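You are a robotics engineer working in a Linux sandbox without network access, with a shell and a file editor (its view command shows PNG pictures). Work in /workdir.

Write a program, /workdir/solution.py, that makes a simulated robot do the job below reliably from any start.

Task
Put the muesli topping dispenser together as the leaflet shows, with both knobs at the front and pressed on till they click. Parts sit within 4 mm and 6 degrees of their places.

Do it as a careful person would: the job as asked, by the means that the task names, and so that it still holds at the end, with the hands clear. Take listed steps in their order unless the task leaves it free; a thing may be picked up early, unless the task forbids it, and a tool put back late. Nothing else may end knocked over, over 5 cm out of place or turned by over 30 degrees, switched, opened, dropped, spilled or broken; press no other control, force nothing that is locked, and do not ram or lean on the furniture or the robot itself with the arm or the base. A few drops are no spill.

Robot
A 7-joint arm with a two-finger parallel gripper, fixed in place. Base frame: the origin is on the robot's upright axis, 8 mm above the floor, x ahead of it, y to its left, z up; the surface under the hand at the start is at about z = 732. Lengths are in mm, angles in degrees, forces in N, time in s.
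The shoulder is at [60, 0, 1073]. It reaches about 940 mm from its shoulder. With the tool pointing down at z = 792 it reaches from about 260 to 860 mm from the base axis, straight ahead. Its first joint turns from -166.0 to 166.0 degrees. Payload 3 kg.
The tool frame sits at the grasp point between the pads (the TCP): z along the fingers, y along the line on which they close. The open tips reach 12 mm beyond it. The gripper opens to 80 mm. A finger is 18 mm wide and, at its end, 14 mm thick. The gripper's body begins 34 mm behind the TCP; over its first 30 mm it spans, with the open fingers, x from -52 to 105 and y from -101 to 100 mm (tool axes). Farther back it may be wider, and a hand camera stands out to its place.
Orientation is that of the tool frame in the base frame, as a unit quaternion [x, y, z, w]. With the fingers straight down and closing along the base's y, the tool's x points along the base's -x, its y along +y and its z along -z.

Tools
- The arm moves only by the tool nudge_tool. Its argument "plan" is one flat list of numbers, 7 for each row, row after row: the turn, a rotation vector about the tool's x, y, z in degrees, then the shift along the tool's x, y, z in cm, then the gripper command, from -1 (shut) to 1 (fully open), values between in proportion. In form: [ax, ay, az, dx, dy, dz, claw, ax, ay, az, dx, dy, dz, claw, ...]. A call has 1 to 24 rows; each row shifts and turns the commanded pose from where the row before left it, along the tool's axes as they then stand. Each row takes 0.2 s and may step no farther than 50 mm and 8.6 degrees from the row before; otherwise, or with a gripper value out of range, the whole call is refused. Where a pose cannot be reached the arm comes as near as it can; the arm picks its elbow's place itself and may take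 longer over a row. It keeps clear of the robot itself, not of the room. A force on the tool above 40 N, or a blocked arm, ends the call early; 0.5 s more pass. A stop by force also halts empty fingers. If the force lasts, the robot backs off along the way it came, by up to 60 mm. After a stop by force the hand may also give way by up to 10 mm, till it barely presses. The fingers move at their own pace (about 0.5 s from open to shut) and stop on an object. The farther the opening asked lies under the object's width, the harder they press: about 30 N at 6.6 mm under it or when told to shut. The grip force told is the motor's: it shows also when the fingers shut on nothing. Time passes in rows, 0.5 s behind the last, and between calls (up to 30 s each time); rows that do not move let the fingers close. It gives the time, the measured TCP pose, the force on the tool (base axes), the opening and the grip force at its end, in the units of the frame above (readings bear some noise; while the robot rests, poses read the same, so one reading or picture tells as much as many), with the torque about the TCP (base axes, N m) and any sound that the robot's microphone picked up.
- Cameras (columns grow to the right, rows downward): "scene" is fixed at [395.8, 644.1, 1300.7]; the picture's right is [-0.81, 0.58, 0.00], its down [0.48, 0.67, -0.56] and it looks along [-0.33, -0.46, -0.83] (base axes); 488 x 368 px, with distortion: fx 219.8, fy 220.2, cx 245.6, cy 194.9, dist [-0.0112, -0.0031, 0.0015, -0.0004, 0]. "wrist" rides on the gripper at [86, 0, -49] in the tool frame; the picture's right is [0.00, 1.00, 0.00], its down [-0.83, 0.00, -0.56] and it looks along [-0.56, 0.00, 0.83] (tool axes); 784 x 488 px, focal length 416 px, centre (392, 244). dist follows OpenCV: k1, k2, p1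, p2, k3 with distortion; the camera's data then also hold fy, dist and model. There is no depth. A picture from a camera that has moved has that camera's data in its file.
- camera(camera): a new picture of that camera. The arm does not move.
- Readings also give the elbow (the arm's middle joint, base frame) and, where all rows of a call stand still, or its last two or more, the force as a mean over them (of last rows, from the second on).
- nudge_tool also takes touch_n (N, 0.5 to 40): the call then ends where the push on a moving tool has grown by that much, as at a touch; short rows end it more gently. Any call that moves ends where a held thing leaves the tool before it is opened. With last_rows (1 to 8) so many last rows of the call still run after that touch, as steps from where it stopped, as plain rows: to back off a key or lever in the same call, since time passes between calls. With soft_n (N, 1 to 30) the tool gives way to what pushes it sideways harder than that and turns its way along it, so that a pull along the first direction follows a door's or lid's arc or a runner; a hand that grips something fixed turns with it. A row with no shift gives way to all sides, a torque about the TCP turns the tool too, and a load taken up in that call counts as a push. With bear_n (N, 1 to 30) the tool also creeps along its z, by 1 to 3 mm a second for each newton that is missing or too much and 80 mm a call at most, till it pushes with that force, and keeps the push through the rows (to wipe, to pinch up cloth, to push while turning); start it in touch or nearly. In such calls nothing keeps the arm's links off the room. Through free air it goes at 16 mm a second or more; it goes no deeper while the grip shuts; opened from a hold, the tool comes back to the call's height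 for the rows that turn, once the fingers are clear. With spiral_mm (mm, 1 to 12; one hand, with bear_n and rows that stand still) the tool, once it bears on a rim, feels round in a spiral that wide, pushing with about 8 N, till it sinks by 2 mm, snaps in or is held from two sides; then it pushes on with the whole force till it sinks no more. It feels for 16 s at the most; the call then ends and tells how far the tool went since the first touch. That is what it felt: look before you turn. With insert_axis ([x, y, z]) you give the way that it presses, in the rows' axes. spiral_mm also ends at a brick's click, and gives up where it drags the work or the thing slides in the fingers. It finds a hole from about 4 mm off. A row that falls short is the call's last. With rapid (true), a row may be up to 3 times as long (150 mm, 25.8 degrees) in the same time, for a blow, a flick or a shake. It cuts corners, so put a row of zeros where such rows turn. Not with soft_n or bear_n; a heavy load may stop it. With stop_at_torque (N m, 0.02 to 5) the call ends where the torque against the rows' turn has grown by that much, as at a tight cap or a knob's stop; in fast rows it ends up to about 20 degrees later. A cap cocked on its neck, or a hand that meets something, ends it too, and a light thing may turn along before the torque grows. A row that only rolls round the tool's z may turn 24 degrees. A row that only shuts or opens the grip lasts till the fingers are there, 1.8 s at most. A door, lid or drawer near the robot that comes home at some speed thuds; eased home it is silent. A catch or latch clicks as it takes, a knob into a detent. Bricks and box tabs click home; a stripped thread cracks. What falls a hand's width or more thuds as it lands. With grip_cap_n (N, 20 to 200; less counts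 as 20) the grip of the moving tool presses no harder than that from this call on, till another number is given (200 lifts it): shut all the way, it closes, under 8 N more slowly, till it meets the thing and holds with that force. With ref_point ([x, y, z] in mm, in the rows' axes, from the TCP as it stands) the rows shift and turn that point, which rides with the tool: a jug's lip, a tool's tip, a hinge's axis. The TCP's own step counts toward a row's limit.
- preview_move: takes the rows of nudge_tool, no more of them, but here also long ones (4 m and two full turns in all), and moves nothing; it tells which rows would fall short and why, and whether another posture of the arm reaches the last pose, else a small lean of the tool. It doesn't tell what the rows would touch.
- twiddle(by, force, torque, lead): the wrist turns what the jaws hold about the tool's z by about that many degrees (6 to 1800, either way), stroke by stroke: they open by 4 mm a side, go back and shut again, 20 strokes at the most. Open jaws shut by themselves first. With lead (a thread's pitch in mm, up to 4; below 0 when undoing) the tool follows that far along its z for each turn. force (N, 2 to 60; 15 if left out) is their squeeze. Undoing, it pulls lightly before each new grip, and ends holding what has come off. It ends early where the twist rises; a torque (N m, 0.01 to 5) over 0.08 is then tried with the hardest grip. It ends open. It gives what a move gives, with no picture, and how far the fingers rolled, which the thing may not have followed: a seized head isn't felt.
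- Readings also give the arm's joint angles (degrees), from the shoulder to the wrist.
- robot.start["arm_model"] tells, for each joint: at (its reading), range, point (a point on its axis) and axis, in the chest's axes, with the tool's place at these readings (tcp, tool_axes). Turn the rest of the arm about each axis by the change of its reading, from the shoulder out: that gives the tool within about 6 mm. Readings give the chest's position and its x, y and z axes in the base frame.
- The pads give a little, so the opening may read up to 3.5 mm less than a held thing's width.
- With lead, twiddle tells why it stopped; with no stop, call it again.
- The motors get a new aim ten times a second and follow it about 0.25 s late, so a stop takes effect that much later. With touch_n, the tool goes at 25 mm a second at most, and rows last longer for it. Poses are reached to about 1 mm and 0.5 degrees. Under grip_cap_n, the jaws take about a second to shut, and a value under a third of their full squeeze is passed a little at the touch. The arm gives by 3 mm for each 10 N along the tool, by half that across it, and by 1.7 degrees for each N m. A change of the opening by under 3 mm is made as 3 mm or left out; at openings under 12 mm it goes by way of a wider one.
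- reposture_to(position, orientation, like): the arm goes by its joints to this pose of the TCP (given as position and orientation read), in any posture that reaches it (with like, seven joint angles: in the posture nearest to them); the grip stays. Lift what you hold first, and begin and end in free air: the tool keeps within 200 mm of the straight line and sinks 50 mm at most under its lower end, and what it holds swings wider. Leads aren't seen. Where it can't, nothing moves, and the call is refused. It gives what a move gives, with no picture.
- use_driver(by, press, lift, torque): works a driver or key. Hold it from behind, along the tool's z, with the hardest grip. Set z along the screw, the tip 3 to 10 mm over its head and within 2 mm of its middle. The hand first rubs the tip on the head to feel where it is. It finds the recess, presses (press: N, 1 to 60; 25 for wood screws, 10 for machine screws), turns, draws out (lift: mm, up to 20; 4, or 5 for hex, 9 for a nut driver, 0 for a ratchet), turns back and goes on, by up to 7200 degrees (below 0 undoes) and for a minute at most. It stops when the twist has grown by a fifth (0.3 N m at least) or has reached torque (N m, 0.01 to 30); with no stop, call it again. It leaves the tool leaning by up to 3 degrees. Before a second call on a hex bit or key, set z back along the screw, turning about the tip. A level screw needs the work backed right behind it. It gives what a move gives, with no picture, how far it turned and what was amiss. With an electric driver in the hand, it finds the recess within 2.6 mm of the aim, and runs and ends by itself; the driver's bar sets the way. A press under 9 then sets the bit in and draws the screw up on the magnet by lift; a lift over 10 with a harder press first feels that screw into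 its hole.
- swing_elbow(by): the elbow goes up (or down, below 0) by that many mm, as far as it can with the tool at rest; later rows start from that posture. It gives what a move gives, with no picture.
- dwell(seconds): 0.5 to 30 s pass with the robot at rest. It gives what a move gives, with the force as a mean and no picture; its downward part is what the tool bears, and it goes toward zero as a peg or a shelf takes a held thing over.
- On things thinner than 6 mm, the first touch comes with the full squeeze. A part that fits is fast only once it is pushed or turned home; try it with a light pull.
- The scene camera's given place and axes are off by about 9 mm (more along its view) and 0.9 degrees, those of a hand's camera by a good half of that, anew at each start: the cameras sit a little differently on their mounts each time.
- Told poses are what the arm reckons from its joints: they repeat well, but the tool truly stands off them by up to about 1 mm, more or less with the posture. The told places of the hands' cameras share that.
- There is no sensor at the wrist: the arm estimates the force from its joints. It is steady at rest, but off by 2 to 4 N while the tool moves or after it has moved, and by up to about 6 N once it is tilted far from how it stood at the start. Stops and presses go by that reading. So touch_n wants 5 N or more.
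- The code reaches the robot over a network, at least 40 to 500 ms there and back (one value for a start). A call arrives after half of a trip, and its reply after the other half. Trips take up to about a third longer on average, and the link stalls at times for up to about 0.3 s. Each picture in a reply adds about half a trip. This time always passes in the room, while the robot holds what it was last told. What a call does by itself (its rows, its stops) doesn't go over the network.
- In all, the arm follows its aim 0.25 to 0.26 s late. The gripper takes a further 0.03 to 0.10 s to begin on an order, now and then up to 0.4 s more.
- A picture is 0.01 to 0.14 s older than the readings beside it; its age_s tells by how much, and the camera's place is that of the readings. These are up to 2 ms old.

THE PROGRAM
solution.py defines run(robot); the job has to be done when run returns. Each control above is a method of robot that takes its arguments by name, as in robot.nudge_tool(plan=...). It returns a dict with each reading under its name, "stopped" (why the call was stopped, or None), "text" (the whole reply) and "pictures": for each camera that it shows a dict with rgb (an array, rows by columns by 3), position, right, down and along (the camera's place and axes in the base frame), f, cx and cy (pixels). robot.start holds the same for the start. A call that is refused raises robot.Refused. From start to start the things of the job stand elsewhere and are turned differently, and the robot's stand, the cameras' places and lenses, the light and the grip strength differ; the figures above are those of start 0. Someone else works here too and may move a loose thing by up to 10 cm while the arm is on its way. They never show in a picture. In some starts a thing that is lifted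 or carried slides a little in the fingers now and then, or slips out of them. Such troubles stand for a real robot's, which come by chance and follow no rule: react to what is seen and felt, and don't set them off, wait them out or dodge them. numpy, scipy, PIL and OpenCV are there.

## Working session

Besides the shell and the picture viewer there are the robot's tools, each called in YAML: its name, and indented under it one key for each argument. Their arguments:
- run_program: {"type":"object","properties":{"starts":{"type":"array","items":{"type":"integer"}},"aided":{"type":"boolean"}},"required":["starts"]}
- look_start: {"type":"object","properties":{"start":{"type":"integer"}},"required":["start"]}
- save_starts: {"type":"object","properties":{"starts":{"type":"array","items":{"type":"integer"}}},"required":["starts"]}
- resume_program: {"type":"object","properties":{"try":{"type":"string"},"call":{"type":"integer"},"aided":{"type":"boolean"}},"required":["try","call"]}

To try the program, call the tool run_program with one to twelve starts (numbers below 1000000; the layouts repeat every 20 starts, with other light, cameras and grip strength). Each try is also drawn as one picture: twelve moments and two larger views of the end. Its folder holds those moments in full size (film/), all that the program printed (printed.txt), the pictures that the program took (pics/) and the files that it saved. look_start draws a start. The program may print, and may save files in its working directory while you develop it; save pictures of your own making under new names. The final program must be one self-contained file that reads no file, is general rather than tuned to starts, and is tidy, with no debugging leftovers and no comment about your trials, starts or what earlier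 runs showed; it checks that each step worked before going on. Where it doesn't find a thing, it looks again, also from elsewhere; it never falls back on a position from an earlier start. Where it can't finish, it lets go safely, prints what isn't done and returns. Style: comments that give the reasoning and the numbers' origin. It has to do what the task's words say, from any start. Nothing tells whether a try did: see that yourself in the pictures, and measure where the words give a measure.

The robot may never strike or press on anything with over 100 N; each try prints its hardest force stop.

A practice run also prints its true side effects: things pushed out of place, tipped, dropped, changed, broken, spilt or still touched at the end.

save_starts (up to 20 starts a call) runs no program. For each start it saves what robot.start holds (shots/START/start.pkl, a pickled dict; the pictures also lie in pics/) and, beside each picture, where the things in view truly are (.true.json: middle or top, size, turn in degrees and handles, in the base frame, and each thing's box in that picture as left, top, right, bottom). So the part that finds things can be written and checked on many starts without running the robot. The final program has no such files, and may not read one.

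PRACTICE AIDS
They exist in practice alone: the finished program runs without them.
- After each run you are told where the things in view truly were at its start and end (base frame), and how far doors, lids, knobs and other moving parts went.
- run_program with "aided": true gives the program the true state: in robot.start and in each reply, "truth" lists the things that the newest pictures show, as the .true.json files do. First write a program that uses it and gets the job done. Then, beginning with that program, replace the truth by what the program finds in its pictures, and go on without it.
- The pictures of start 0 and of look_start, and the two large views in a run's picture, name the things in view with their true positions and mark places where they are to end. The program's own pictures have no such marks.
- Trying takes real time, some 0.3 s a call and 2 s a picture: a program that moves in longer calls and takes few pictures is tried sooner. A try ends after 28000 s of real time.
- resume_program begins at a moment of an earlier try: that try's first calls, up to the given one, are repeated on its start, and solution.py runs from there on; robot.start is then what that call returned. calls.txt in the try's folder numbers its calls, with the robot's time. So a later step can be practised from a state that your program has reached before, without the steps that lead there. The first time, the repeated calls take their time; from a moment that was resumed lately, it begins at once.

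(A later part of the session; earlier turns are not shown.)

```bash
cd /workdir && cat src/50_arm.py src/55_grasp.py
```

```text
# ---------------------------------------------------------------- the arm

# Tool axes with the fingers down and the camera looking along +x, and with the fingers along
# +x and the camera on top.
FINGERS_DOWN = np.diag([-1.0, 1.0, -1.0])
FINGERS_LEVEL = np.array([UP, -EY, EX]).T
OUT_OF_REACH = "out of reach"  # a reply's words for a row that fell short
BENT = 36  # the least angle of the elbow joint; the arm is straight at 27 degrees


def is_level(tool):
    return bool(abs(tool.R[2, 2]) < 0.4)


class Kinematics:
    """The arm's geometry from robot.start["arm_model"]; all methods take many postures at once."""

    def __init__(self, start):
        model = start["arm_model"]
        chest = Pose(start["chest position"], np.array(start["chest axes"]).T)
        self.at = np.array(model["at"])
        self.low, self.high = np.array(model["range"]).T
        self.points = chest(model["point"])
        self.axes = unit(np.array(model["axis"]) @ chest.R.T)
        self.tool = chest @ Pose(model["tcp"], np.array(model["tool_axes"]).T)
        self.shoulder = self.points[0]
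        self.wrist = self.tool.inv()(self.points[5])  # in the tool frame
        self.span = np.linalg.norm(self.forward([0, 0, 0, BENT, 0, 0, 0])[2][0, 5] - self.shoulder)

    def forward(self, q):
        """TCP positions, tool axes, and a point and the axis of each joint."""
        q = np.atleast_2d(q)
        R, shift = np.tile(np.eye(3), (len(q), 1, 1)), np.zeros((len(q), 3))
        points, axes = [], []
        for j in range(7):
            points.append(R @ self.points[j] + shift)
            axes.append(R @ self.axes[j])
            R = R @ turn((q[:, j] - self.at[j])[:, None] * self.axes[j])
            shift = points[-1] - R @ self.points[j]
        return R @ self.tool.p + shift, R @ self.tool.R, np.stack(points, 1), np.stack(axes, 1)

    def pose(self, q):
        p, R = self.forward(q)[:2]
        return Pose(p[0], R[0])

    def solve(self, q, p, R=None):
        """Damped least squares from the postures q to position p (and axes R). 300 mm weigh as 1 rad."""
        q = np.atleast_2d(q).astype(float)
        for _ in range(50):
            tcp, tool_axes, points, axes = self.forward(q)
            error, J = (p - tcp) / 300, np.cross(axes, tcp[:, None] - points) / 300
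            if R is not None:
                error = np.hstack([error, np.radians(rotvec_of(R @ tool_axes.transpose(0, 2, 1)))])
                J = np.concatenate([J, axes], 2)
            arrived = np.linalg.norm(error, axis=1) < 0.003
            if arrived.all():
                break
            damped = J.transpose(0, 2, 1) @ J + 0.003 * np.eye(J.shape[2])
            step = (J @ np.linalg.solve(damped, error[..., None]))[..., 0]
            step *= np.minimum(1, 0.3 / (np.abs(step).max(1, keepdims=True) + 1e-9))
            q = np.clip(q + np.degrees(step), self.low + 2, self.high - 2)
        return q, arrived

    def forearm(self, q):
        """Boxes round the forearm, which bulges to one side along joint 6, and round the wrist."""
        points, axes = (x[0] for x in self.forward(q)[2:])
        frames = [Pose(points[5], np.array([np.cross(axes[5], z), axes[5], z]).T) for z in axes[[4, 6]]]
        return box(-55, 55, -55, 130, -300, 52).placed(frames[0]) + box(-132, 48, -56, 56, -82, 51).placed(frames[1])

    def margin(self, q):
        return np.minimum(q - self.low, self.high - q).min(-1)

    def bearing(self, p):
        return heading(p - self.shoulder)

    def wrist_yaw(self, pose):
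        """Turn of a downward tool against the arm's plane, within the last joint's range."""
        flat = pose.R @ FINGERS_DOWN
        yaw = np.degrees(np.arctan2(flat[1, 0] - flat[0, 1], flat[0, 0] + flat[1, 1]))
        middle = -(self.low[6] + self.high[6]) / 2
        return wrap(yaw - self.bearing(pose.p) - middle) + middle

    def within_reach(self, pose):
        """A downward pose, drawn in where the arm would be stretched."""
        out, z = unit((pose.p - self.shoulder) * (1, 1, 0)), pose.R[:, 2]
        wrist = pose.p - self.shoulder + self.wrist[2] * z - np.hypot(*self.wrist[:2]) * unit(out - (out @ z) * z)
        excess = np.hypot(*wrist[:2]) - np.sqrt(max(0, self.span ** 2 - wrist[2] ** 2))
        return pose.moved(-max(0, excess) * out)

    def elbow_up(self, pose):
        """An easy posture with the elbow up that reaches the pose, or None."""
        seed = [self.bearing(pose.p), 25, 0, 110, 0, 45, -self.wrist_yaw(pose)]
        q, arrived = self.solve(seed, pose.p, pose.R)
        q = q[0]
        easy = self.margin(q) > 8 and q[3] > BENT and abs(q[4]) < 75 and q[5] > 4  # else the wrist flips
        return q if arrived[0] and easy else None

    def elbow_out(self, pose):
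        """The posture for a level tool that points away, or None: wrist flipped, elbow out to the right."""
        seeds = np.array([self.bearing(pose.p) - 85, 78, 55, 145, 140, 62, -58])
        q, arrived = self.solve(seeds + np.random.default_rng(0).normal(0, 15, (40, 7)), pose.p, pose.R)
        heights = self.forward(q)[2][:, :, 2] - pose.p[2]
        # Elbow and wrist have to stay above the tool, which itself is clear of the table.
        q = q[arrived & (heights[:, 3] > 80) & (heights[:, 4] > 0) & (q[:, 4] > 0)]
        return q[self.margin(q).argmax()] if len(q) else None


class Arm:
    """Moves in the base frame on top of nudge_tool, whose rows count from the commanded pose."""

    def __init__(self, robot):
        self.robot = robot
        self.kin = Kinematics(robot.start)
        self.claw = 1.0
        self.sounds = []
        self.read(robot.start)
        self.aim = self.pose

    def read(self, reply):
        self.pose = Pose(reply["position"], Rotation.from_quat(reply["orientation"]).as_matrix())
        self.joints = np.array(reply["joint angles"])
        self.force = np.array(reply["wrist_force"])
        self.width = reply["width"]
        if reply.get("heard"):
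            self.sounds.append(str(reply["heard"]))
        return reply["stopped"] or (OUT_OF_REACH if OUT_OF_REACH in reply["text"] else None)

    def clicked(self):
        return any(word in sound for sound in self.sounds for word in ("snap", "click"))

    def move(self, *waypoints, step=40.0, swing=8.0, rest=0, bound=None, **options):
        """Straight lines through the waypoints, `step` mm and `swing` degrees a row at most.

        `bound` may bend them, pose by pose. Returns why the robot stopped early, or None.
        """
        path = [self.aim]
        for start, goal in zip((self.aim, *waypoints), waypoints):
            rotation = rotvec_of(start.R.T @ goal.R)
            n = max(1, int(np.ceil(max(start.gap(goal) / step, np.linalg.norm(rotation) / swing))))
            for part in np.arange(1, n + 1) / n:
                pose = Pose(start.p + (goal.p - start.p) * part, start.R @ turn(rotation * part))
                path.append(bound(pose) if bound else pose)
        path += path[-1:] * rest
        for first in range(0, len(path) - 1, 24):
            piece = path[first:first + 25]
            plan = []
            for a, b in zip(piece, piece[1:]):
                row = a.inv() @ b
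                plan += [*rotvec_of(row.R), *row.p / 10, self.claw]
            stopped = self.read(self.robot.nudge_tool(plan=[float(x) for x in plan], **options))
            self.aim = piece[-1]
            if stopped:
                self.aim = self.nearest_on(piece) if "row's line" in stopped else self.pose
                return stopped
        return None

    def nearest_on(self, path):
        """After a stop by touch the commanded pose lies on the path, as far along as the tool got."""
        places = []
        for a, b in zip(path, path[1:]):
            way = b.p - a.p
            part = np.clip((self.pose.p - a.p) @ way / (way @ way + 1e-9), 0, 1)
            places.append(Pose(a.p + way * part, a.R @ turn(rotvec_of(a.R.T @ b.R) * part)))
        return min(places, key=self.pose.gap)

    def wait(self, seconds=0.5):
        self.read(self.robot.dwell(seconds=seconds))

    def settle(self, goal, **speed):
        """Go to a pose in free air and come to rest on it, taking out any drift of the commanded pose."""
        for _ in range(3):
            stopped = self.move(goal, rest=3, **speed)
            if stopped and self.pose.gap(goal) > 4:
                raise Setback(stopped)
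            if self.pose.gap(goal) < 1.5 and np.linalg.norm(rotvec_of(goal.R.T @ self.pose.R)) < 0.7:
                return
            self.wait()
            self.aim = self.pose
        if self.pose.gap(goal) > 4:
            raise Setback("the arm falls short of its goal")

    def grip(self, width):
        self.claw = float(np.clip(width / 40 - 1, -1, 1))
        self.move(self.aim)

    def close_on(self, width):
        """Shuts the fingers, at 3 mm a row where they meet the part, so that they don't strike it.

        Steps end at 12 mm, under which each would go by way of a wider opening.
        """
        self.claw = -1.0
        openings = [*np.arange(width + 6, max(width - 6, 12), -3.01), 0]
        plan = [float(x) for opening in openings for x in (0, 0, 0, 0, 0, 0, opening / 40 - 1)]
        if self.read(self.robot.nudge_tool(plan=plan)):
            self.aim = self.pose
            self.move(self.aim)

    def reposture(self, goal, posture):
        """Change posture in short legs that keep the TCP near the straight line to the goal."""
        for leg_degrees in (30, 16):
            start, origin = self.joints, self.pose.p
            n = int(np.ceil(np.abs(posture - start).max() / leg_degrees))
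            try:
                for part in np.arange(1, n) / max(n, 1):
                    q = self.kin.solve(start + (posture - start) * part, origin + (goal.p - origin) * part)[0][0]
                    self.leg(self.kin.pose(q), q)
                return self.leg(goal, posture)
            except self.robot.Refused:
                continue
        raise Setback("no way into the next posture")

    def leg(self, pose, posture):
        orientation = Rotation.from_matrix(pose.R).as_quat().tolist()
        stopped = self.read(self.robot.reposture_to(position=pose.p.tolist(), orientation=orientation,
                                                    like=posture.tolist()))
        self.aim = self.pose if stopped else pose
        if stopped:
            raise Setback(stopped)

    def raise_elbow(self):
        """With the tool level the forearm's bulge hangs down to the table; tilted by 40 degrees it is 20 mm clear."""
        tilt = angle_between(self.kin.forward(self.joints)[3][0, 5], -UP)
        if is_level(self.pose) and tilt < 36:
            self.read(self.robot.swing_elbow(by=7 * (40 - tilt)))  # 7 mm at the elbow make a degree

    def arc(self, goal, height, step=39):
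        """Waypoints of a downward tool: up to `height`, round the shoulder, and down to the goal."""
        ends = []
        for pose in (self.aim, goal):
            bearing, yaw = self.kin.bearing(pose.p), self.kin.wrist_yaw(pose)
            lean = rotvec_of((turn((bearing + yaw) * UP) @ FINGERS_DOWN).T @ pose.R)
            radius = apart(pose.p, self.kin.shoulder)
            ends.append(np.array([bearing, yaw, radius, max(height, pose.p[2]), *lean]))
        change = np.abs(ends[1] - ends[0])
        length = np.linalg.norm([np.radians(change[0]) * max(ends[0][2], ends[1][2]), *change[2:4]])
        swing = np.linalg.norm([(ends[1] - ends[0])[:2].sum(), *change[4:]])
        waypoints = []
        for bearing, yaw, radius, z, *lean in np.linspace(*ends, 2 + int(max(length / step, swing / 7.8))):
            p = self.kin.shoulder + turn(bearing * UP) @ EX * radius
            waypoints.append(Pose((*p[:2], z), turn((bearing + yaw) * UP) @ FINGERS_DOWN @ turn(lean)))
        return waypoints + [goal]


def viewpoint(eye, target):
    """The tool pose that puts the hand camera at `eye`, looking at `target`."""
    look = np.asarray(target, float) - eye
    lean = angle_between(TOLD_MOUNT.R[:, 2], UP) - angle_between(look, -UP)
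    R = turn(heading(look) * UP) @ FINGERS_DOWN @ turn(lean * EY)
    return Pose(eye - R @ TOLD_MOUNT.p, R)


# ---------------------------------------------------------------- grasps

ROCK = 7  # degrees that a knob is turned to and fro while it is pressed on
# Where a part can be taken, best first: its width there, the turns of the closing line about the
# part's axis (None: along that axis), and places of the TCP as (sideways, height). The tips reach
# 12 mm past the TCP, which limits the depth on shaft, knob and button.
HOLDS = {"chute": [(56, (90, 270), [(0, 66), (0, 71), (14, 66), (-14, 66), (18, 34), (-18, 34), (0, 28)]),
                   (56, (0, 180), [(18, 67), (-18, 67), (18, 34), (-18, 34)]),  # beside the slots
                   (38, (0, 90, 180, 270), [(0, 8)])],  # the spout
         "wheel": [(8, range(0, 360, 15), [(0, 76), (4, 73), (-4, 73)]),
                   (34.4, range(30, 360, 60), [(3, 44), (-3, 44), (3, 20), (-3, 20)]),  # opposite paddles
                   (19.6, range(30, 360, 60), [(18, 44), (-18, 44), (18, 20), (-18, 20)])],  # neighbouring ones
         "knob": [(30, range(0, 360, 15), [(0, 17), (6, 14), (-6, 14), (0, 4), (0, -2)]),
                  (22, [None], [(0, 11), (7, 11), (-7, 11)])],
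         "hopper": [(56, range(0, 360, 90), [(0, 102), *itertools.product((18, -18), (104, 60, 22)), (0, 20)])],
         "lid": [(18, range(0, 360, 15), [(0, 26), (0, 30)]),
                 (56, range(0, 360, 90), [(0, 6), (0, 14), (18, 8), (-18, 8)])]}
SKEWS = (0 * UP, 20 * UP, -20 * UP, 15 * EX, -15 * EX)


class Grasp:
    """A way to take a part, with the part's width there and a cost that ranks it.

    `grip` is the tool's pose in the part's frame once the fingers are shut. Where room is short
    they come down at `pose`, askew to that, and closing turns the part straight.
    """

    def __init__(self, grip, skew, width, cost):
        self.grip, self.pose, self.width = grip, grip @ Pose(R=turn(skew)), width
        self.cost = cost + 12 * skew.any()
        self.opening = min(80.0, width + 14 + 8 * skew.any())


def grasps_of(part, skews):
    """All grasps from above that lean by 50 degrees at most, at any pitch about the closing line."""
    for row, (width, yaws, places) in enumerate(HOLDS[part.kind]):
        for yaw, pitch in itertools.product(yaws, range(-180, 180, 10)):
            sides = turn(90 * EX if yaw is None else yaw * UP)
            R = sides @ FINGERS_DOWN @ turn(pitch * EY)
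            _, closing, along = (part.pose.R @ R)[2]
            for (rank, (x, z)), skew in itertools.product(enumerate(places), skews if along < -0.63 else ()):
                grip = Pose((x * sides[:, 0] + z * UP) * part.scale, R)
                cost = (12 if yaw is None else abs(pitch) / 15) + rank / 3 + row + 5 * abs(closing)
                yield Grasp(grip, skew, width * part.scale, cost)


def righting(held):
    """The turn about the closing line that would stand a held part upright under a downward tool."""
    return wrap(180 - np.degrees(np.arctan2(held.pose.R[0, 2], held.pose.R[2, 2])))


def way_out(tool):
    """Upwards, as far as that is along the pads' faces."""
    closing = tool.R[:, 1]
    return unit(UP - closing * closing[2])


class Planner:
    """Chooses grasps and places that the arm reaches and at which the hand touches nothing else."""

    def __init__(self, kin, scene):
        self.kin, self.scene = kin, scene
        self.mishaps = []  # tool poses at which something has gone wrong
        self.reserved = Boxes()  # room that is being cleared for the hand

    @property
    def slack(self):
        """A part never sits in the hand quite as planned, so the margins are narrower once it is held."""
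        return 2.0 if self.scene.held else 0.0

    def bother(self, tool):
        """A cost for a twisted wrist, and for trying again what has failed."""
        failures = sum(apart(tool.p, p.p) < 25 and tool.angle_to(p) < 15 for p in self.mishaps)
        return abs(self.kin.wrist_yaw(tool)) / 70 + 1.5 * failures

    def obstacles(self, but=None):
        """What the fingers, and what the hand, must not touch. Fingertips may go as low as the part lies."""
        scene = self.scene
        floor = min(2, but.solid.span(UP)[0] - scene.table) if but else 2
        return scene.hulls(but) + scene.ground(floor), scene.hulls() + scene.ground(11) + scene.leaflet()

    def free(self, tool, opening, obstacles=None):
        """Whether fingers and hand are clear at this pose and on their way there."""
        checks = list(zip((fingers(opening), HAND), obstacles or self.obstacles(), (1.5, 3)))
        return all(boxes.placed(tool.moved(height * way_out(tool))).clearance(others) > margin - self.slack
                   for height in (0, 30, 70) for boxes, others, margin in checks)

    def reachable(self, tool, but=None):
        if is_level(tool):  # only facing the stand, with the camera on top
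            in_the_way = sum((t.hull for t in self.scene.loose if t is not but), Boxes())
            askew = tool.angle_to(self.level((0, 0, 0))) > 22 or abs(tool.R[2, 1]) > 0.16
            wrist_low = tool.R[2, 2] > 0.06
            if askew or wrist_low or in_the_way.clearance(self.forecourt(40)) < -self.slack:
                return False
            posture = self.kin.elbow_out(tool)
            return posture is not None and self.kin.margin(posture) > 5 - self.slack
        if tool.R[2, 2] > -0.55:
            return False
        low, high = (self.kin.elbow_up(tool.moved(z * UP)) for z in (0, 80))
        # A wide margin, since the arm picks its elbow's place itself.
        return (low is not None and high is not None
                and self.kin.forearm(low).clearance(self.scene.hulls()) > 20 - 2 * self.slack)

    def level(self, place):
        """A tool at that place of the stand's frame, pointing at its front with the camera on top."""
        return self.scene.stand.pose @ Pose(place, turn(90 * UP) @ FINGERS_LEVEL)

    def off_body(self, tool):
        """The pose, moved forward where need be: under 382 mm from the shoulder, a level wrist meets the robot."""
        lack = 388 - apart(tool.p, self.kin.shoulder)
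        return tool.moved(lack * self.scene.stand.pose.R[:, 1]) if is_level(tool) and lack > 0 else tool

    def forecourt(self, above):
        """The room in front of the stand that the level hand and wrist take up."""
        return box(-165, 205, -400, -50, above, 300).placed(self.scene.stand.pose)

    def perch(self):
        """A downward pose over the right tray, high enough for the hand to turn any way. Postures change here."""
        place = self.scene.stand.pose((250, -55, 220))
        near = sum((t.hull for t in self.scene.loose if apart(t.middle, place) < 250), self.scene.ground(0))
        return Pose((*place[:2], max(place[2], near.span(UP)[1] + 130)), self.scene.stand.pose.rolled(90).R @ FINGERS_DOWN)

    def gate(self):
        """The level pose at the perch, and its posture."""
        pose = Pose(self.perch().p, self.level((0, 0, 0)).R)
        posture = self.kin.elbow_out(pose)
        if posture is None:
            raise Setback("the stand's front is out of reach")
        return pose, posture

    def tool_at(self, seat, held, opening, but=None):
        """The best tool pose that brings a held part into a seat, turned any way that looks the same, or None."""
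        if held.kind == "wheel":  # a sag of 6 degrees still passes between the walls, and the slots right it
            held = held.at(Pose(R=turn(np.clip(righting(held), -6, 6) * (abs(righting(held)) < 30) * EY)) @ held.pose)
        period = 15 if held.kind in ("wheel", "knob") else held.shape.period  # these two turn freely
        tools = [seat.rolled(a) @ held.pose.inv() for a in range(0, 360, period)]
        obstacles = self.obstacles(but)
        for tool in sorted(tools, key=self.bother):
            rocked = [(tool @ held.pose).rolled(a) @ held.pose.inv() for a in (-ROCK, ROCK) if held.kind == "knob"]
            if all(self.free(pose, opening, obstacles) for pose in (tool, *rocked)) and self.reachable(tool, but):
                return tool
        return None

    def grasp(self, part, seat=None):
        """The best grasp of a loose part; with a seat, one that also serves to fit it there."""
        obstacles = self.obstacles(but=part)
        grasps = grasps_of(part, SKEWS[:1] if seat else SKEWS)
        for grasp in sorted(grasps, key=lambda g: g.cost + self.bother(part.pose @ g.pose)):
            tool, held = part.pose @ grasp.pose, part.at(grasp.grip.inv())
            if self.free(tool, grasp.opening, obstacles) and self.reachable(tool):
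                if seat is None or self.tool_at(seat, held, grasp.opening, part):
                    return grasp
        return None

    def blockers(self, parts, seat):
        """Loose things without which, singly or in twos, one of the parts could be taken."""
        for count, part in itertools.product((1, 2), parts):
            others = [t for t in self.scene.loose if t is not part and t.kind != "rest"]
            near = [t for t in others if min(t.pose.gap(part.pose), t.pose.gap(self.scene.stand.pose) - 60) < 170]
            for removed in itertools.combinations(near, count):
                scene = copy.copy(self.scene)
                scene.loose = [t for t in scene.loose if t not in removed]
                grasp = Planner(self.kin, scene).grasp(part, seat)
                if grasp:
                    self.reserved = (HAND + fingers(grasp.opening)).placed(part.pose @ grasp.pose)
                    yield from removed
        self.reserved = Boxes()

    def spare_places(self, held):
        """Up to ten bare places, best those on a tray where no tall thing stands near a low one.

        A part that may topple is also kept from the table's front edge, which is 210 mm before the stand.
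        """
        scene, ranked, places = self.scene, [], []
        taken = scene.hulls() + self.forecourt(0) + self.reserved
        topples = held.kind == "wheel" or abs(righting(held)) > 35
        for place in scene.bare:
            if post(1, 0, 125).placed(Pose(place)).clearance(taken) > 45:
                crowding = sum(max(0, 60 + (t.shape.height + held.shape.height) / 2 - apart(t.middle, place))
                               for t in scene.things())
                off_tray = max(0, apart(scene.trays, place).min() - 130)
                stretch = max(0, apart(place, self.kin.shoulder) - 600)
                brink = max(0, -70 - scene.stand.pose.inv()(place)[1])
                ranked.append((crowding + off_tray + stretch / 4 + 2 * topples * brink, *place))
        for _, *place in sorted(ranked):
            if all(apart(other, place) > 30 for other in places):
                places.append(np.array(place))
        return places[:10]

    def parking(self, held, opening):
        """A tool pose that sets the held part down out of the way, as nearly upright as the hand allows."""
        scene = self.scene
        for rest in (t for t in scene.loose if t.kind == "rest" and held.kind == "wheel"):
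            for side in (LEFT, RIGHT):
                hole = Pose(rest.point(side * REST_HOLE_X, 0, REST_HOLE_FLOOR))
                tool = self.tool_at(hole, held, opening)
                if tool and held.at(hole).hull.clearance(scene.hulls(but=rest)) > 2:
                    return tool
        upright = righting(held)
        for most, place, yaw in itertools.product((55, 45, 35, 25), self.spare_places(held), (0, -45, 45, -90, 90, 180)):
            R = turn((self.kin.bearing(place) + yaw) * UP) @ FINGERS_DOWN @ turn(np.clip(upright, -most, most) * EY)
            touching = -held.at(Pose(R=R) @ held.pose).hull.span(UP)[0]
            height = max(touching, 15 - HAND.span(R[2])[0], 4 - fingers(opening).span(R[2])[0])
            tool = Pose(place + height * UP - (R @ held.middle) * (1, 1, 0), R)
            if height - touching < 15 and self.free(tool, opening) and self.reachable(tool):
                return tool
        return None
```

```bash
cd /workdir && cat src/60_job.py; cat dev/debug.py
```

```text
# ---------------------------------------------------------------- the job

TOLD_TABLE = 732  # only the level of the first search; the stand's pictures give the true height
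TOUCH = 9  # N; the force reading is off by up to 6 N
NUDGES = 1.5 * np.array([(0, 0), (1, 0), (-1, 0), (0, 1), (0, -1)])  # mm aside, try by try, if a part lands on a rim
# How far a part travels from its first possible contact until it is home.
ENTRY = {"chute": SPOUT, "wheel": 72 - AXLE_HEIGHT + 17.5, "knob": KNOB_BORE, "hopper": COLLAR, "lid": PLUG}
# Forces on a knob in N, (along the shaft, down). The loose stand slides at 12 N or more, and
# bearing down adds about half of that force to its hold. The sum stays under the arm's 40 N.
PRESSES = ((9, 3), (12, 7), (15, 11), (18, 16), (20, 20), (23, 24), (25, 25), (28, 22), (31, 17))


class Job:
    def __init__(self, robot):
        self.robot, self.arm = robot, Arm(robot)
        self.mount = TOLD_MOUNT
        self.scene = self.planner = None
        self.grasp = None  # of the held part
        self.sag = UP  # the way its weight pulled as it was lifted, in the tool frame
        self.refusals = 0  # how often the held part has not gone in
        self.detours = 0  # parts set aside since the last one was fitted
        self.stand_lost = True

    # ------------------------------------------------------------ looking

    def picture(self):
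        self.arm.wait()  # at rest, so that the tool's pose as read holds for the picture
        return self.robot.camera(camera="wrist")["pictures"]["wrist"]

    def look(self):
        """A new view, in which the held part is measured and the loose ones are checked."""
        view = View(self.picture(), self.arm.pose, self.mount, fingers(self.arm.width))
        if self.scene:
            if self.scene.held:
                self.measure_held(view)
            self.scene.check_loose(view)
        return view

    def feel_held(self):
        """Raises if the fingers have closed on air, 3.5 mm being the pads' give."""
        held = self.scene and self.scene.held
        if held and self.arm.width < self.grasp.width - 4.5:
            self.scene.held = None
            self.scene.doubts.append(self.arm.pose(held.middle))
            raise Setback(f"the {held.kind} has slipped out")

    def measure_held(self, view):
        self.feel_held()
        downs = [self.sag] + [-UP @ view.tool.R] * is_level(view.tool)
        part = fit_in_hand(self.scene.held, view, self.scene.solids(), downs)
        self.scene.held.pose = view.tool.inv() @ part.pose
        view.blockers += part.solid.placed(Pose(), grow=1.5)

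    def look_from(self, eye, target):
        """A view from there or, where the arm can't go, from nearer to the robot."""
        towards_robot = self.arm.kin.shoulder + 450 * unit((eye - self.arm.kin.shoulder) * (1, 1, 0)) - eye
        for share in (0, 0.25, 0.5, 0.75, 1):
            goal = viewpoint(eye + share * towards_robot, target + share * towards_robot * (0.5, 0.5, 0))
            clear = not self.scene or self.planner.free(goal.moved(-self.hang() * UP), 80)
            posture = self.arm.kin.elbow_up(goal)
            if clear and posture is not None:
                self.travel(goal)
                if np.abs(self.arm.joints - posture).max() > 50:  # the arm has let its elbow wander
                    self.arm.reposture(goal, posture)
                if self.arm.claw < 0.8 and not self.scene.held:
                    self.arm.grip(80)  # out of the picture's middle
                return self.look()
        raise Setback("a viewpoint is out of reach")

    def calibrate_on_pads(self, pictures):
        """The camera sits up to a centimetre off its told place; the open fingers in its view tell by how much."""
        views, nothing = [View(p, Pose(), TOLD_MOUNT, Boxes()) for p in pictures], Boxes()
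        tries = [fit(Thing("pads", Pose(p), 1), views, nothing, (3, 3, 3))[0]
                 for p in itertools.product((-7, 0, 7), repeat=3)]
        pads = max(tries, key=lambda t: np.prod(support(t, views, nothing)))
        pads = fit(pads, views, nothing, (0.5, 0.5, 0.5), (0.5, 0.5, 0.5))[0]
        self.mount = TOLD_MOUNT.moved(-pads.pose.p)

    def find_stand(self):
        """Sweeps the table until a picture shows the stand and a closer look bears that out."""
        arm, nothing = self.arm, Boxes()
        for bearing in (30, 55, 5, 80, -20, -50, 110, -80):
            p = arm.kin.shoulder + 420 * turn(bearing * UP) @ EX
            self.travel(Pose((*p[:2], TOLD_TABLE + 340), turn(bearing * UP) @ FINGERS_DOWN))
            if not self.scene:
                self.calibrate_on_pads([self.robot.start["pictures"]["wrist"], self.picture()])
            view = self.look()
            plan = Plan([view], p + 180 * turn(bearing * UP) @ EX, 480, cell=3.0)
            guesses = [fit(c, [view], nothing, (4, 4, 10), (0, 0, 2), 0.03)[0] for scale in (0.95, 1.05)
                       for c in plan.candidates(Thing("stand", Pose(), scale), [TOLD_TABLE + 6], 2)]
            for stand in sorted(guesses, key=lambda t: support(t, [view], nothing))[-1:]:
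                if support(stand, [view], self.load_on(stand))[0] > 0.62 and self.measure_stand(stand, view):
                    return
        raise Setback("the stand is not to be seen")

    def load_on(self, stand):
        """What would hide a stand there, if the fitted parts have come along with it."""
        if not self.scene:
            return Boxes()
        load = sum((part.solid for part in self.scene.seated.values()), Boxes())
        return load.placed(stand.pose @ self.scene.stand.pose.inv())

    def measure_stand(self, stand, far_view):
        """Three views from different sides give the stand's place, the kit's scale and the camera's tilt."""
        views = []
        for eye in ((-130, -110, 270), (0, -160, 270), (130, -110, 270)):
            eye = np.multiply(eye, 1.5 if self.scene else 1)  # later on there may be towers to clear
            views.append(self.look_from(stand.pose(eye), stand.middle))
            stand = fit(stand, views, self.load_on(stand), (4, 4, 8), (0, 0, 1), 0.02)[0]
        views.append(far_view)
        stand, error = fit(stand, views, self.load_on(stand), (1, 1, 1), (0, 0, 0.3), 0.005, (0.1, 0.5))
        for view in views:
            view.camera = view.tool @ error @ self.mount
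        if support(stand, views, self.load_on(stand))[0] < 0.68:
            return False
        if self.scene:
            self.scene.anchor = stand.pose
            self.scene.move_stand(stand.pose)
        else:
            self.mount, self.scene = error @ self.mount, Scene(stand)
            self.planner = Planner(self.arm.kin, self.scene)
            for side in (RIGHT, LEFT):  # the trays flank the stand
                self.survey_tray(stand.pose((300 * side, 0, 0)))
        self.stand_lost = False
        return True

    def survey(self, centre, fallen=True):
        """Looks at a place from three sides and brings the scene up to date there."""
        scene = self.scene
        centre = np.array([*centre[:2], scene.table + 30])
        frame = Pose(centre).rolled(self.arm.kin.bearing(centre))
        frame @= Pose(max(0, 400 + frame.inv()(self.arm.kin.shoulder)[0]) * EX)  # not too near the robot
        height = max(320, scene.hulls().span(UP)[1] - centre[2] + self.hang() + 90)
        views = [self.look_from(frame((x, y, height)), frame.p) for x, y in ((-180, -110), (-180, 110), (-100, 0))]
        if apart(scene.stand.middle, centre) < 200:
            self.stand_lost = not scene.check_seats(views, final=True)
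        for thing in list(scene.loose):
            if apart(thing.middle, centre) < 150 and scene.follow(thing, views) < STILL_THERE:
                scene.lose(thing)
        scene.search(views, centre, fallen)
        scene.doubts = [p for p in scene.doubts if apart(p, centre) > 100 and any(map(scene.missing, KIT))]
        return views

    def survey_tray(self, guess):
        scene = self.scene
        views = self.survey(guess, fallen=False)
        scene.note_bare_places(views, guess)
        for view in views:
            view.blockers += scene.hulls().placed(Pose(), grow=4)
            scene.backdrop.append(view)
        near = [t.middle for t in scene.loose if np.linalg.norm(t.middle - guess) < 200]
        scene.trays.append(np.mean([guess, *near], axis=0))

    def hunt(self, kind):
        """Surveys the whole table, patch by patch, until a part of that kind turns up."""
        lacking = self.scene.missing(kind)
        for y, x in itertools.product((-70, 170), (0, 280, -280, 520, -520)):
            self.survey(self.scene.stand.pose((x, y, 0)))
            if self.scene.missing(kind) < lacking:
                return True
        return False

    def check_seats(self, views, older=(), final=False):
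        """Raises unless everything is still as the scene has it."""
        self.stand_lost = not self.scene.check_seats(views, older, final)
        if self.stand_lost or self.scene.doubts:
            raise Setback("something is not where it was")

    # ------------------------------------------------------------ moving

    def hang(self):
        """How far the held part or the leaning hand may reach below the TCP."""
        held = self.scene and self.scene.held
        return max(40, held.hull.span(UP)[1] + 5) if held else 40

    def travel(self, goal):
        """To a pose in free air, over all things on the way, changing posture where the goal needs it."""
        arm = self.arm
        if is_level(arm.aim) != is_level(goal):
            gate, posture = self.planner.gate()
            perch = self.planner.perch()
            self.travel(perch if is_level(goal) else gate)
            if is_level(goal):
                arm.reposture(gate, posture)
            else:
                arm.reposture(perch, arm.kin.elbow_up(perch))
        if is_level(goal):
            if goal.p[2] < arm.aim.p[2] + 20:
                arm.raise_elbow()
            stopped = arm.move(goal, step=25, bound=self.planner.off_body)
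        else:
            step = 25 if self.scene and self.scene.held else 39  # a part that slips out shall not be flung
            stopped = arm.move(*arm.arc(goal, self.safe_height(goal), step), step=step + 1, bound=arm.kin.within_reach)
        if stopped:
            raise Setback(stopped)
        arm.settle(arm.aim)

    def safe_height(self, goal):
        """30 mm over all that stands within 190 mm of the way: 130 for the hand and 60 for the thing."""
        if not self.scene:
            return min(goal.p[2], self.arm.aim.p[2])
        way = [pose.p for pose in self.arm.arc(goal, 0)]
        near = [t for t in self.scene.things() if apart(way, t.middle).min() < 190]
        return max([self.scene.table + 90] + [t.hull.span(UP)[1] for t in near]) + self.hang() + 30

    def feel_to(self, goal, overshoot=0.0):
        """A guarded straight move whose last 3 mm are slow. Returns by how much it fell short."""
        arm = self.arm
        way = unit(goal.p - arm.aim.p)
        slow = [goal.moved(d * way) for d in np.arange(-3, overshoot + 0.5)]
        arm.move(*slow, step=5, rest=3, touch_n=TOUCH)
        self.feel_held()
        return float((goal.p - arm.pose.p) @ way)

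    def let_go(self):
        """Opens just enough, and withdraws. Returns the part where it was left."""
        arm, part = self.arm, self.scene.held
        part.pose, self.scene.held = arm.pose @ part.pose, None
        arm.move(arm.pose)  # takes the load off, or the arm would spring on as the fingers open
        arm.grip(self.grasp.opening)
        way = -self.scene.stand.pose.R[:, 1] if is_level(arm.aim) else UP
        arm.move(arm.aim.moved(10 * way), self.planner.off_body(arm.aim.moved(65 * way)), step=12, rest=3)
        return part

    # ------------------------------------------------------------ handling

    def pick(self, part, grasp):
        arm, scene = self.arm, self.scene
        goal = part.pose @ grasp.pose
        way = way_out(goal)
        clear = part.hull.span(UP)[1] + 6 - fingers(grasp.opening).placed(goal).span(UP)[0]
        self.travel(goal.moved((clear + 55) * way))
        arm.grip(grasp.opening)
        views = []
        for near in (False, True):  # the second look comes as late as can be: someone may move the part
            if near:
                arm.settle((part.pose @ grasp.pose).moved(clear * way), step=15)
            views.append(self.look())
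            if not scene.follow(part, views[-1:], views[:-1]) >= STILL_THERE:
                scene.lose(part)
            if scene.doubts:
                raise Setback("something has been moved")
        short = self.feel_to(part.pose @ grasp.pose)
        if short < 5:
            if short > 2:  # a fingertip is on a tray's rim, say; the pads still cover enough
                arm.move(arm.pose.moved(way), rest=2)
            arm.close_on(grasp.width)
            if -4 < arm.width - grasp.width < 2.5:
                return self.lift(part, grasp)
            arm.grip(grasp.opening)
        scene.lose(part)
        raise Setback(f"the fingers have missed the {part.kind}")

    def lift(self, part, grasp):
        arm = self.arm
        # Closing has centred the part and turned its sides flat to the pads.
        p = grasp.grip.inv().p + (arm.pose.inv() @ part.pose @ grasp.pose).p * (1, 0, 1)
        self.scene.forget(part)
        self.scene.held, self.grasp, self.refusals = part.at(Pose(p, grasp.grip.R.T)), grasp, 0
        self.sag = -way_out(arm.pose) @ arm.pose.R
        stopped = arm.move(arm.aim.moved(30 * way_out(arm.aim)), step=8)
        if stopped:
            raise Setback(stopped)

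    def set_down(self):
        """Puts the held part aside, to be found again as it has come to rest."""
        scene = self.scene
        self.look()
        goal = self.planner.parking(scene.held, self.grasp.opening)
        if goal is None:
            scene.doubts.append(self.arm.pose.p)
            raise Setback("no room to set a part down")
        foot = goal(scene.held.pose.p)
        self.travel(goal.moved(30 * UP))
        # A wheel's stub has 1 mm of play in the rest, and may need several tries to find its hole.
        for offset in NUDGES:
            self.look()
            if scene.doubts:
                raise Setback("something has been moved")
            goal = goal.moved((*(foot - goal(scene.held.pose.p))[:2] + offset, 0))
            self.arm.settle(goal.moved(16 * UP), step=8)
            if self.feel_to(goal) < 7:
                break
        self.detours += 1
        scene.doubts.append(self.let_go().middle)

    def aim_at(self, step):
        tool = self.planner.tool_at(self.scene.seat(step), self.scene.held, self.grasp.opening)
        if tool is None:
            raise Setback(f"the {step[0]} can't be fitted as it is held")
        return tool

    def install(self, step):
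        """Brings the held part to its seat, measures both there, and fits it."""
        arm, scene = self.arm, self.scene
        kind, bay = step
        right, back, _ = scene.stand.pose.R.T
        way, entry = -back if kind == "knob" else UP, ENTRY[kind] * scene.stand.scale
        goal = self.aim_at(step)
        # From right over the seat the part hides it, so the first look is from one side.
        aside = -bay * BAY_X * right - 30 * back if is_level(goal) else 25 * UP - 30 * unit(goal.R[:, 0] * (1, 1, 0))
        self.travel(goal.moved((entry + 18) * way + aside))
        views = [self.look()]
        self.check_seats(views)
        for offset in NUDGES @ np.array([np.cross(way, right), right]):
            arm.settle(self.planner.off_body(self.aim_at(step).moved((entry + 14) * way)), step=15)
            arm.raise_elbow()
            self.check_seats([self.look()], views)
            goal = self.aim_at(step).moved(offset)
            arm.settle(goal.moved((entry + 5) * way), step=8)
            if self.press_knob(goal, step) if kind == "knob" else self.feel_to(goal, overshoot=1) < 2.5:
                break
            arm.move(goal.moved((entry + 5) * way), step=8)
            views = []
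        else:
            self.refusals += 1
            scene.doubts.append(goal.p)
            raise Setback(f"the {kind} doesn't go in")
        scene.seated[step] = self.let_go()
        scene.suspected.clear()
        self.detours = 0
        self.check_seats([self.look()])

    def press_knob(self, goal, step):
        """Slides the knob on and presses until it clicks, rocking it so that friction in the bore takes no share."""
        arm, scene = self.arm, self.scene
        back, scale = scene.stand.pose.R[:, 1], scene.stand.scale
        # The push first takes the wheel through its end play, up to the chute's back wall.
        home = goal.moved(2.4 * scale * back)
        idle, arm.sounds = arm.force, []
        if self.feel_to(home) > 7:
            return False
        axis, give, angle = (goal @ scene.held.pose).p, arm.aim.p - goal.p, ROCK

        def rocked(degrees):
            return Pose(axis + give, turn(degrees * back)) @ Pose(-axis) @ goal

        for push, down in np.repeat(PRESSES, 2, axis=0):
            if arm.clicked() or (arm.pose.p - home.p) @ back > 12:
                break
            lack = push * back - down * UP + (arm.force - idle)
            # The arm gives by 0.3 mm a newton along the tool and by half that across it.
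            for way in (back, UP):
                give = give + 0.15 * (1 + (goal.R[:, 2] @ way) ** 2) * np.clip(lack @ way, -5.5, 5.5) * way
            angle = -angle
            if arm.move(rocked(angle), swing=3, rest=2):
                break
        give = arm.pose.p - goal.p
        arm.move(rocked(angle), rocked(0), step=3, swing=3, rest=3)
        self.feel_held()
        if not arm.clicked():
            return False
        scene.clicked.add(step[1])
        # A light pull, which also frees the paddles from the wall.
        arm.move(goal.moved(((arm.pose.p - goal.p) @ back - 2.4 * scale) * back), step=1, rest=3)
        return True

    # ------------------------------------------------------------ the whole

    def fetch(self, step):
        """Picks up a part for this step, or one that has to be set down anew before that can be done."""
        scene, planner, seat = self.scene, self.planner, self.scene.seat(step)
        # The lowest first, since a wheel that stands free on its stub is easily knocked over; then the nearest.
        parts = sorted((t for t in scene.loose if t.kind == step[0]),
                       key=lambda t: t.pose.p[2] + 0.02 * np.linalg.norm(t.middle - self.arm.kin.shoulder))
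        for part in parts:
            grasp = planner.grasp(part, seat)
            if grasp:
                return self.pick(part, grasp)
        for part in itertools.chain(planner.blockers(parts, seat), parts, planner.blockers(parts, None)):
            grasp = planner.grasp(part)
            if grasp:
                self.pick(part, grasp)
                return self.set_down()
        scene.lose(parts[0])
        raise Setback(f"there is no way to take the {step[0]}")

    def inspect(self):
        """A last look at the whole from two sides, which also takes the hand clear of it."""
        stand = self.scene.stand
        views = [self.look_from(stand.pose((x, -250, 370)), stand.point(0, 0, 130)) for x in (70, -70)]
        self.check_seats(views, final=True)

    def open_steps(self):
        return [step for step in STEPS if not self.scene or step not in self.scene.seated]

    def advance(self):
        """Does the one thing that is due. False when there is nothing more to do."""
        scene, steps = self.scene, self.open_steps()
        if self.stand_lost:
            self.find_stand()
        elif scene.doubts:
            self.survey(scene.doubts[0])
        elif not steps:
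            self.inspect()
            return False
        elif scene.held:
            due = scene.held.kind == steps[0][0] and self.refusals < 2
            if due and self.planner.tool_at(scene.seat(steps[0]), scene.held, self.grasp.opening):
                self.install(steps[0])
            else:
                self.set_down()
        elif not (scene.missing(steps[0][0]) and self.hunt(steps[0][0])):
            if not any(t.kind == steps[0][0] for t in scene.loose):
                return False
            self.fetch(steps[0])
        return True

    def work(self):
        setbacks = 0
        for _ in range(120):  # a run without mishaps takes 22 turns
            try:
                self.feel_held()
                if setbacks > 25 or self.detours > 9 or not self.advance():
                    break
            except (Setback, self.robot.Refused) as reason:
                print(f"Looking again: {reason}.")
                setbacks += 1
                self.arm.wait(1.0)
                if self.planner:
                    self.planner.mishaps.append(self.arm.pose)

    def withdraw(self):
        """Sets down what the hand still holds, and lifts the hand clear of everything."""
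        for _ in range(3):
            try:
                self.scene.doubts.clear()
                if self.scene.held:
                    self.set_down()
                return self.travel(self.planner.perch().moved(60 * UP))
            except (Setback, self.robot.Refused) as reason:
                print(f"While withdrawing: {reason}.")


def run(robot):
    job = Job(robot)
    job.work()
    if job.scene and job.open_steps():
        job.withdraw()
    left = [f"the {'left' if bay == LEFT else 'right'} {kind}" for kind, bay in job.open_steps()]
    print(f"Not fitted: {', '.join(left)}." if left else "The dispenser is assembled and both knobs have clicked.")


# ================= development harness (never part of the final file)
import json, traceback
np.set_printoptions(suppress=True, precision=1, linewidth=220)
_LOG = []
_J = [None]
_KIND = {'dispenser stand': 'stand', 'cream chute': 'chute', 'green paddle wheel': 'wheel', 'black knob': 'knob', 'clear hopper': 'hopper', 'hopper lid': 'lid', 'wheel rest': 'rest'}
def log(*a):
    with open('log.txt', 'a') as f: f.write('%3d ' % _R.n + ' '.join(('%.2f' % x) if isinstance(x, float) else str(x) for x in a) + '\n')
class _Rob:
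    n = 0; truth = []; meta = []
    def __getattr__(self, k):
        v = getattr(self.r, k)
        if k in ('start', 'Refused'): return v
        def f(**kw):
            try: o = v(**kw)
            except self.r.Refused as e: log('REFUSED', k, str(e)[:150]); raise
            self.n += 1
            if self.n > 800: raise KeyboardInterrupt
            if k == 'camera':
                self.truth = o.get('truth') or []; self.meta.append(dict(n=self.n, truth=self.truth, p=_J[0].arm.pose.p.tolist(), R=_J[0].arm.pose.R.tolist(), width=_J[0].arm.width))
            if o.get('stopped'): log('STOP', k, o['stopped'], np.array(o['wrist_force']))
            for l in o.get('text', '').split('\n'):
                if 'out of reach' in l: log('STOP REACH', l[45:300], np.array(o['joint angles']), np.array(o['position']))
            if o.get('heard'): log('HEARD', o['heard'])
            if k == 'nudge_tool' and getattr(_J[0], 'pressing', None) is not None:
                S = _J[0].scene.stand.pose; log('   press', S.inv()(o['position']), (np.array(o['wrist_force']) - _J[0].pressing) @ S.R, o['width'])
            return o
        return f
_R = _Rob()
def _err(t):
    c = [t.middle - x['centre'] for x in _R.truth if _KIND.get(x['name']) == t.kind]
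    return min(c, key=np.linalg.norm) if c else ''
def _loc(t):
    sc = _J[0].scene
    return '%s@%s t%.0f y%.0f' % (t.kind, sc.stand.pose.inv()(t.middle) if t is not sc.stand else t.middle, angle_between(t.pose.R[:, 2], UP), heading(t.pose.R[:, 0]))
def _wrap(cls, name, pre=None, post=None):
    f = getattr(cls, name)
    def g(self, *a, **k):
        x = pre(self, *a, **k) if pre else None
        r = f(self, *a, **k)
        if post: post(self, r, x, *a, **k)
        return r
    setattr(cls, name, g)
def _follow(self, r, before, t, views, older=()):
    if r != r: return
    s = support(t, views, self.solids(but=t))
    log('    follow', r >= STILL_THERE, _loc(t), '%.2f/%d' % s, 'moved %.1f' % np.linalg.norm(t.middle - before), 'err', _err(t))
_wrap(Scene, 'follow', lambda s, t, *v: t.middle, _follow)
_wrap(Scene, 'lose', lambda s, t: log('LOSE', _loc(t), 'err', _err(t)))
def _search(s, r, before, views, *a):
    for t in s.things():
        if t not in before: log('  found', 'loose' if t in s.loose else 'SEATED', _loc(t), '%.2f/%d' % support(t, views, s.solids(but=t)), 'err', _err(t))
    log('  missing', {k: s.missing(k) for k in KIT if s.missing(k)}, 'bare', len(s.bare))
_wrap(Scene, 'search', lambda s, *a: s.things(), _search)
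_sw = greenness
def greenness(t, v, o):
    r = _sw(t, v, o)
    if r == r: log('    green', r >= STILL_THERE, _loc(t), float(r), 'err', _err(t))
    return r
def _held(self, r, x, view):
    h = self.scene.held; t = h.at(view.tool @ h.pose); b = view.blockers; view.blockers = Boxes(b.rows[:6]); s = support(t, [view], self.scene.solids()); view.blockers = b
    d = h.pose @ self.grasp.grip
    log('    held', h.kind, d.p, rotvec_of(d.R), '%.2f/%d' % s, 'w', self.arm.width, 'err', _err(t))
_wrap(Job, 'measure_held', None, _held)
def _look(self, view, x):
    m = _R.meta[-1]; m['mount'] = [self.mount.p.tolist(), self.mount.R.tolist()]; sc = self.scene
    if sc: m['things'] = [[t.kind, t.pose.p.tolist(), t.pose.R.tolist(), t.scale] for t in sc.things() + ([sc.held.at(view.tool @ sc.held.pose)] if sc.held else [])]; m['held'] = bool(sc.held)
_wrap(Job, 'look', None, _look)
_wrap(Job, 'pick', lambda s, t, g: log('PICK', _loc(t), 'cost %.1f' % g.cost, g.pose.p, 'tilt %.0f' % angle_between((t.pose @ g.pose).R[:, 2], -UP), 'wy %.0f' % s.arm.kin.wrist_yaw(t.pose @ g.pose)))
_wrap(Job, 'install', lambda s, st: log('INSTALL', st))
_wrap(Job, 'set_down', lambda s, *a: log('SETDOWN'))
_wrap(Job, 'survey', lambda s, c, **k: log('SURVEY', s.scene.stand.pose.inv()(c)))
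_wrap(Job, 'feel_to', lambda s, *a, **k: s.arm.force, lambda s, r, f, g, **k: log('  feel short', r, s.arm.pose.p - g.p, 'F', s.arm.force - f))
_wrap(Job, 'measure_stand', None, lambda s, r, *a: log('STAND', r, s.scene and _loc(s.scene.stand), s.scene and '%.3f' % s.scene.stand.scale, s.mount.p - TOLD_MOUNT.p))
_wrap(Job, 'press_knob', lambda s, *a: setattr(s, 'pressing', s.arm.force), lambda s, *a: setattr(s, 'pressing', None))
def _fore(s, *a):
    k = s.arm.kin; q = k.elbow_up(s.arm.pose)
    if q is not None: log('  forearm', '%.0f' % k.forearm(s.arm.joints).clearance(s.scene.hulls()), 'planned %.0f' % k.forearm(q).clearance(s.scene.hulls()), s.arm.joints - q)
_wrap(Job, 'lift', _fore)
def _lev(s, *a):
    k = s.arm.kin; P, A = (x[0] for x in k.forward(s.arm.joints)[2:]); I = s.scene.stand.pose.inv()
    log('  level', s.arm.joints, 'margin %.0f' % k.margin(s.arm.joints), 'alpha %.0f' % angle_between(A[5], -UP), 'clr %.0f' % (k.forearm(s.arm.joints).span(UP)[0] - s.scene.table))
_wrap(Job, 'let_go', lambda s: _lev(s) if is_level(s.arm.pose) else None)
_wrap(Arm, 'reposture', None, lambda s, *a: log('  reposture', s.joints))
_run, _print = run, print
_N = [0]
def print(*a):
    log('PRINT', *a); _print(_R.n, str(a[0]).replace('Looking again: ', '')[:60]); _N[0] += 1
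    if _N[0] > _MOST: raise KeyboardInterrupt
_MOST = 6
def run(robot):
    _R.r = robot
    _wrap(Job, '__init__', lambda s, r: _J.__setitem__(0, s))
    try: _run(_R)
    except KeyboardInterrupt: _print('CUT')
    except Exception: log(traceback.format_exc()); _print(traceback.format_exc()[-600:])
    json.dump(_R.meta, open('meta.json', 'w'))
```

```bash
cd /workdir && awk '$1>=285 && $1<=298' runs/037_start15/log.txt; sed -n 287,299p runs/037_start15/calls.txt | cut -c1-260; cat dev/show.py; ls runs/037_start15 runs/037_start15/film
```

```text
287     follow True stand@[641.4 305.  785.2] t0 y-57 0.89/546 moved 0.6 err [-0.6 -0.   0.2]
287     follow True chute@[53.5  4.7 95.1] t0 y-57 0.82/447 moved 0.6 err [-0.7  0.6 -0. ]
287     follow True chute@[-53.9   4.9  95.2] t0 y-57 0.83/417 moved 0.3 err [-0.7 -0.1 -0. ]
287     green True wheel@[-54.   -3.4 103.4] t90 y-57 1.00 err [0.3 1.5 0.3]
287     green True wheel@[ 53.2  -3.6 103.4] t90 y-57 0.96 err [-0.8  1.4  0.2]
287     follow True knob@[-53.9 -43.8 103.7] t90 y-57 0.74/327 moved 2.2 err [-0.7 -0.5  0.5]
287   found loose knob@[ -99.5 -153.3   14.7] t89 y92 0.69/301 err [-0.4 -0.6 -0.5]
287   missing {} bare 434
287 PICK knob@[ -99.5 -153.3   14.7] t89 y92 cost 6.0 [ 0.   0.  17.6] tilt 1 wy -35
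292     follow True knob@[ -99.6 -152.9   14.6] t89 y92 0.76/102 moved 0.4 err [-0.1 -0.3 -0.5]
295     follow True knob@[ -99.8 -153.2   15.3] t89 y92 0.67/97 moved 0.7 err [-0.4 -0.3  0.1]
296 STOP nudge_tool stopped in row 8: the force on the tool changed by as much as was asked; the commanded pose now lies on the row's line, as far along as the tool got [ 0.4 -0.1  0.8]
296   feel short 8.22 [0.6 0.1 8.2] F [-0.4  0.5  0.3]
296 LOSE knob@[ -99.8 -153.2   15.3] t89 y92 err [-0.4 -0.3  0.1]
296 PRINT Looking again: the fingers have missed the knob.
297 SURVEY [ -99.8 -153.2   15.3]
287 416.2 s camera
288 424.0 s nudge_tool
289 425.4 s nudge_tool
290 426.4 s nudge_tool
291 427.4 s dwell
292 427.5 s camera
293 429.6 s nudge_tool
294 430.6 s dwell
295 430.7 s camera
296 433.0 s nudge_tool
297 434.6 s dwell
298 438.2 s nudge_tool
299 439.5 s nudge_tool
exec(open('/workdir/dev/g2.py').read())
# show.py run n[:kind] ...
A=[a.split(':') for a in sys.argv[2:]]; L=logged(sys.argv[1],[int(a[0]) for a in A]); items=[]
for a in A:
    v,th,m=L[int(a[0])]
    if len(a)>1:
        c=th[-1] if a[1]=='held' else min([t for t in th if t.kind==a[1]],key=lambda t:np.linalg.norm(t.middle-v.tool((0,0,60))))
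        items.append((v,[c],sum([t.solid for t in th if t is not c],Boxes())))
    else: items.append((v,[],Boxes()))
draw(items,'/tmp/a.png',min(3,len(items)),(520,340))
runs/037_start15:
calls.txt
film
film.png
log.txt
meta.json
pics
printed.txt
solution.py

runs/037_start15/film:
00_0s.png
01_22s.png
02_57s.png
03_80s.png
04_104s.png
05_130s.png
06_172s.png
07_216s.png
08_267s.png
09_332s.png
10_438s.png
11_540s.png
```

```bash
cd /workdir && python3 dev/show.py 037_start15 287 292 295 && ls runs/037_start15/pics | tail -20
```

```text
369_wrist.json
369_wrist.png
373_wrist.json
373_wrist.png
378_wrist.json
378_wrist.png
383_wrist.json
383_wrist.png
386_wrist.json
386_wrist.png
394_wrist.json
394_wrist.png
398_wrist.json
398_wrist.png
402_wrist.json
402_wrist.png
407_wrist.json
407_wrist.png
410_wrist.json
410_wrist.png
```

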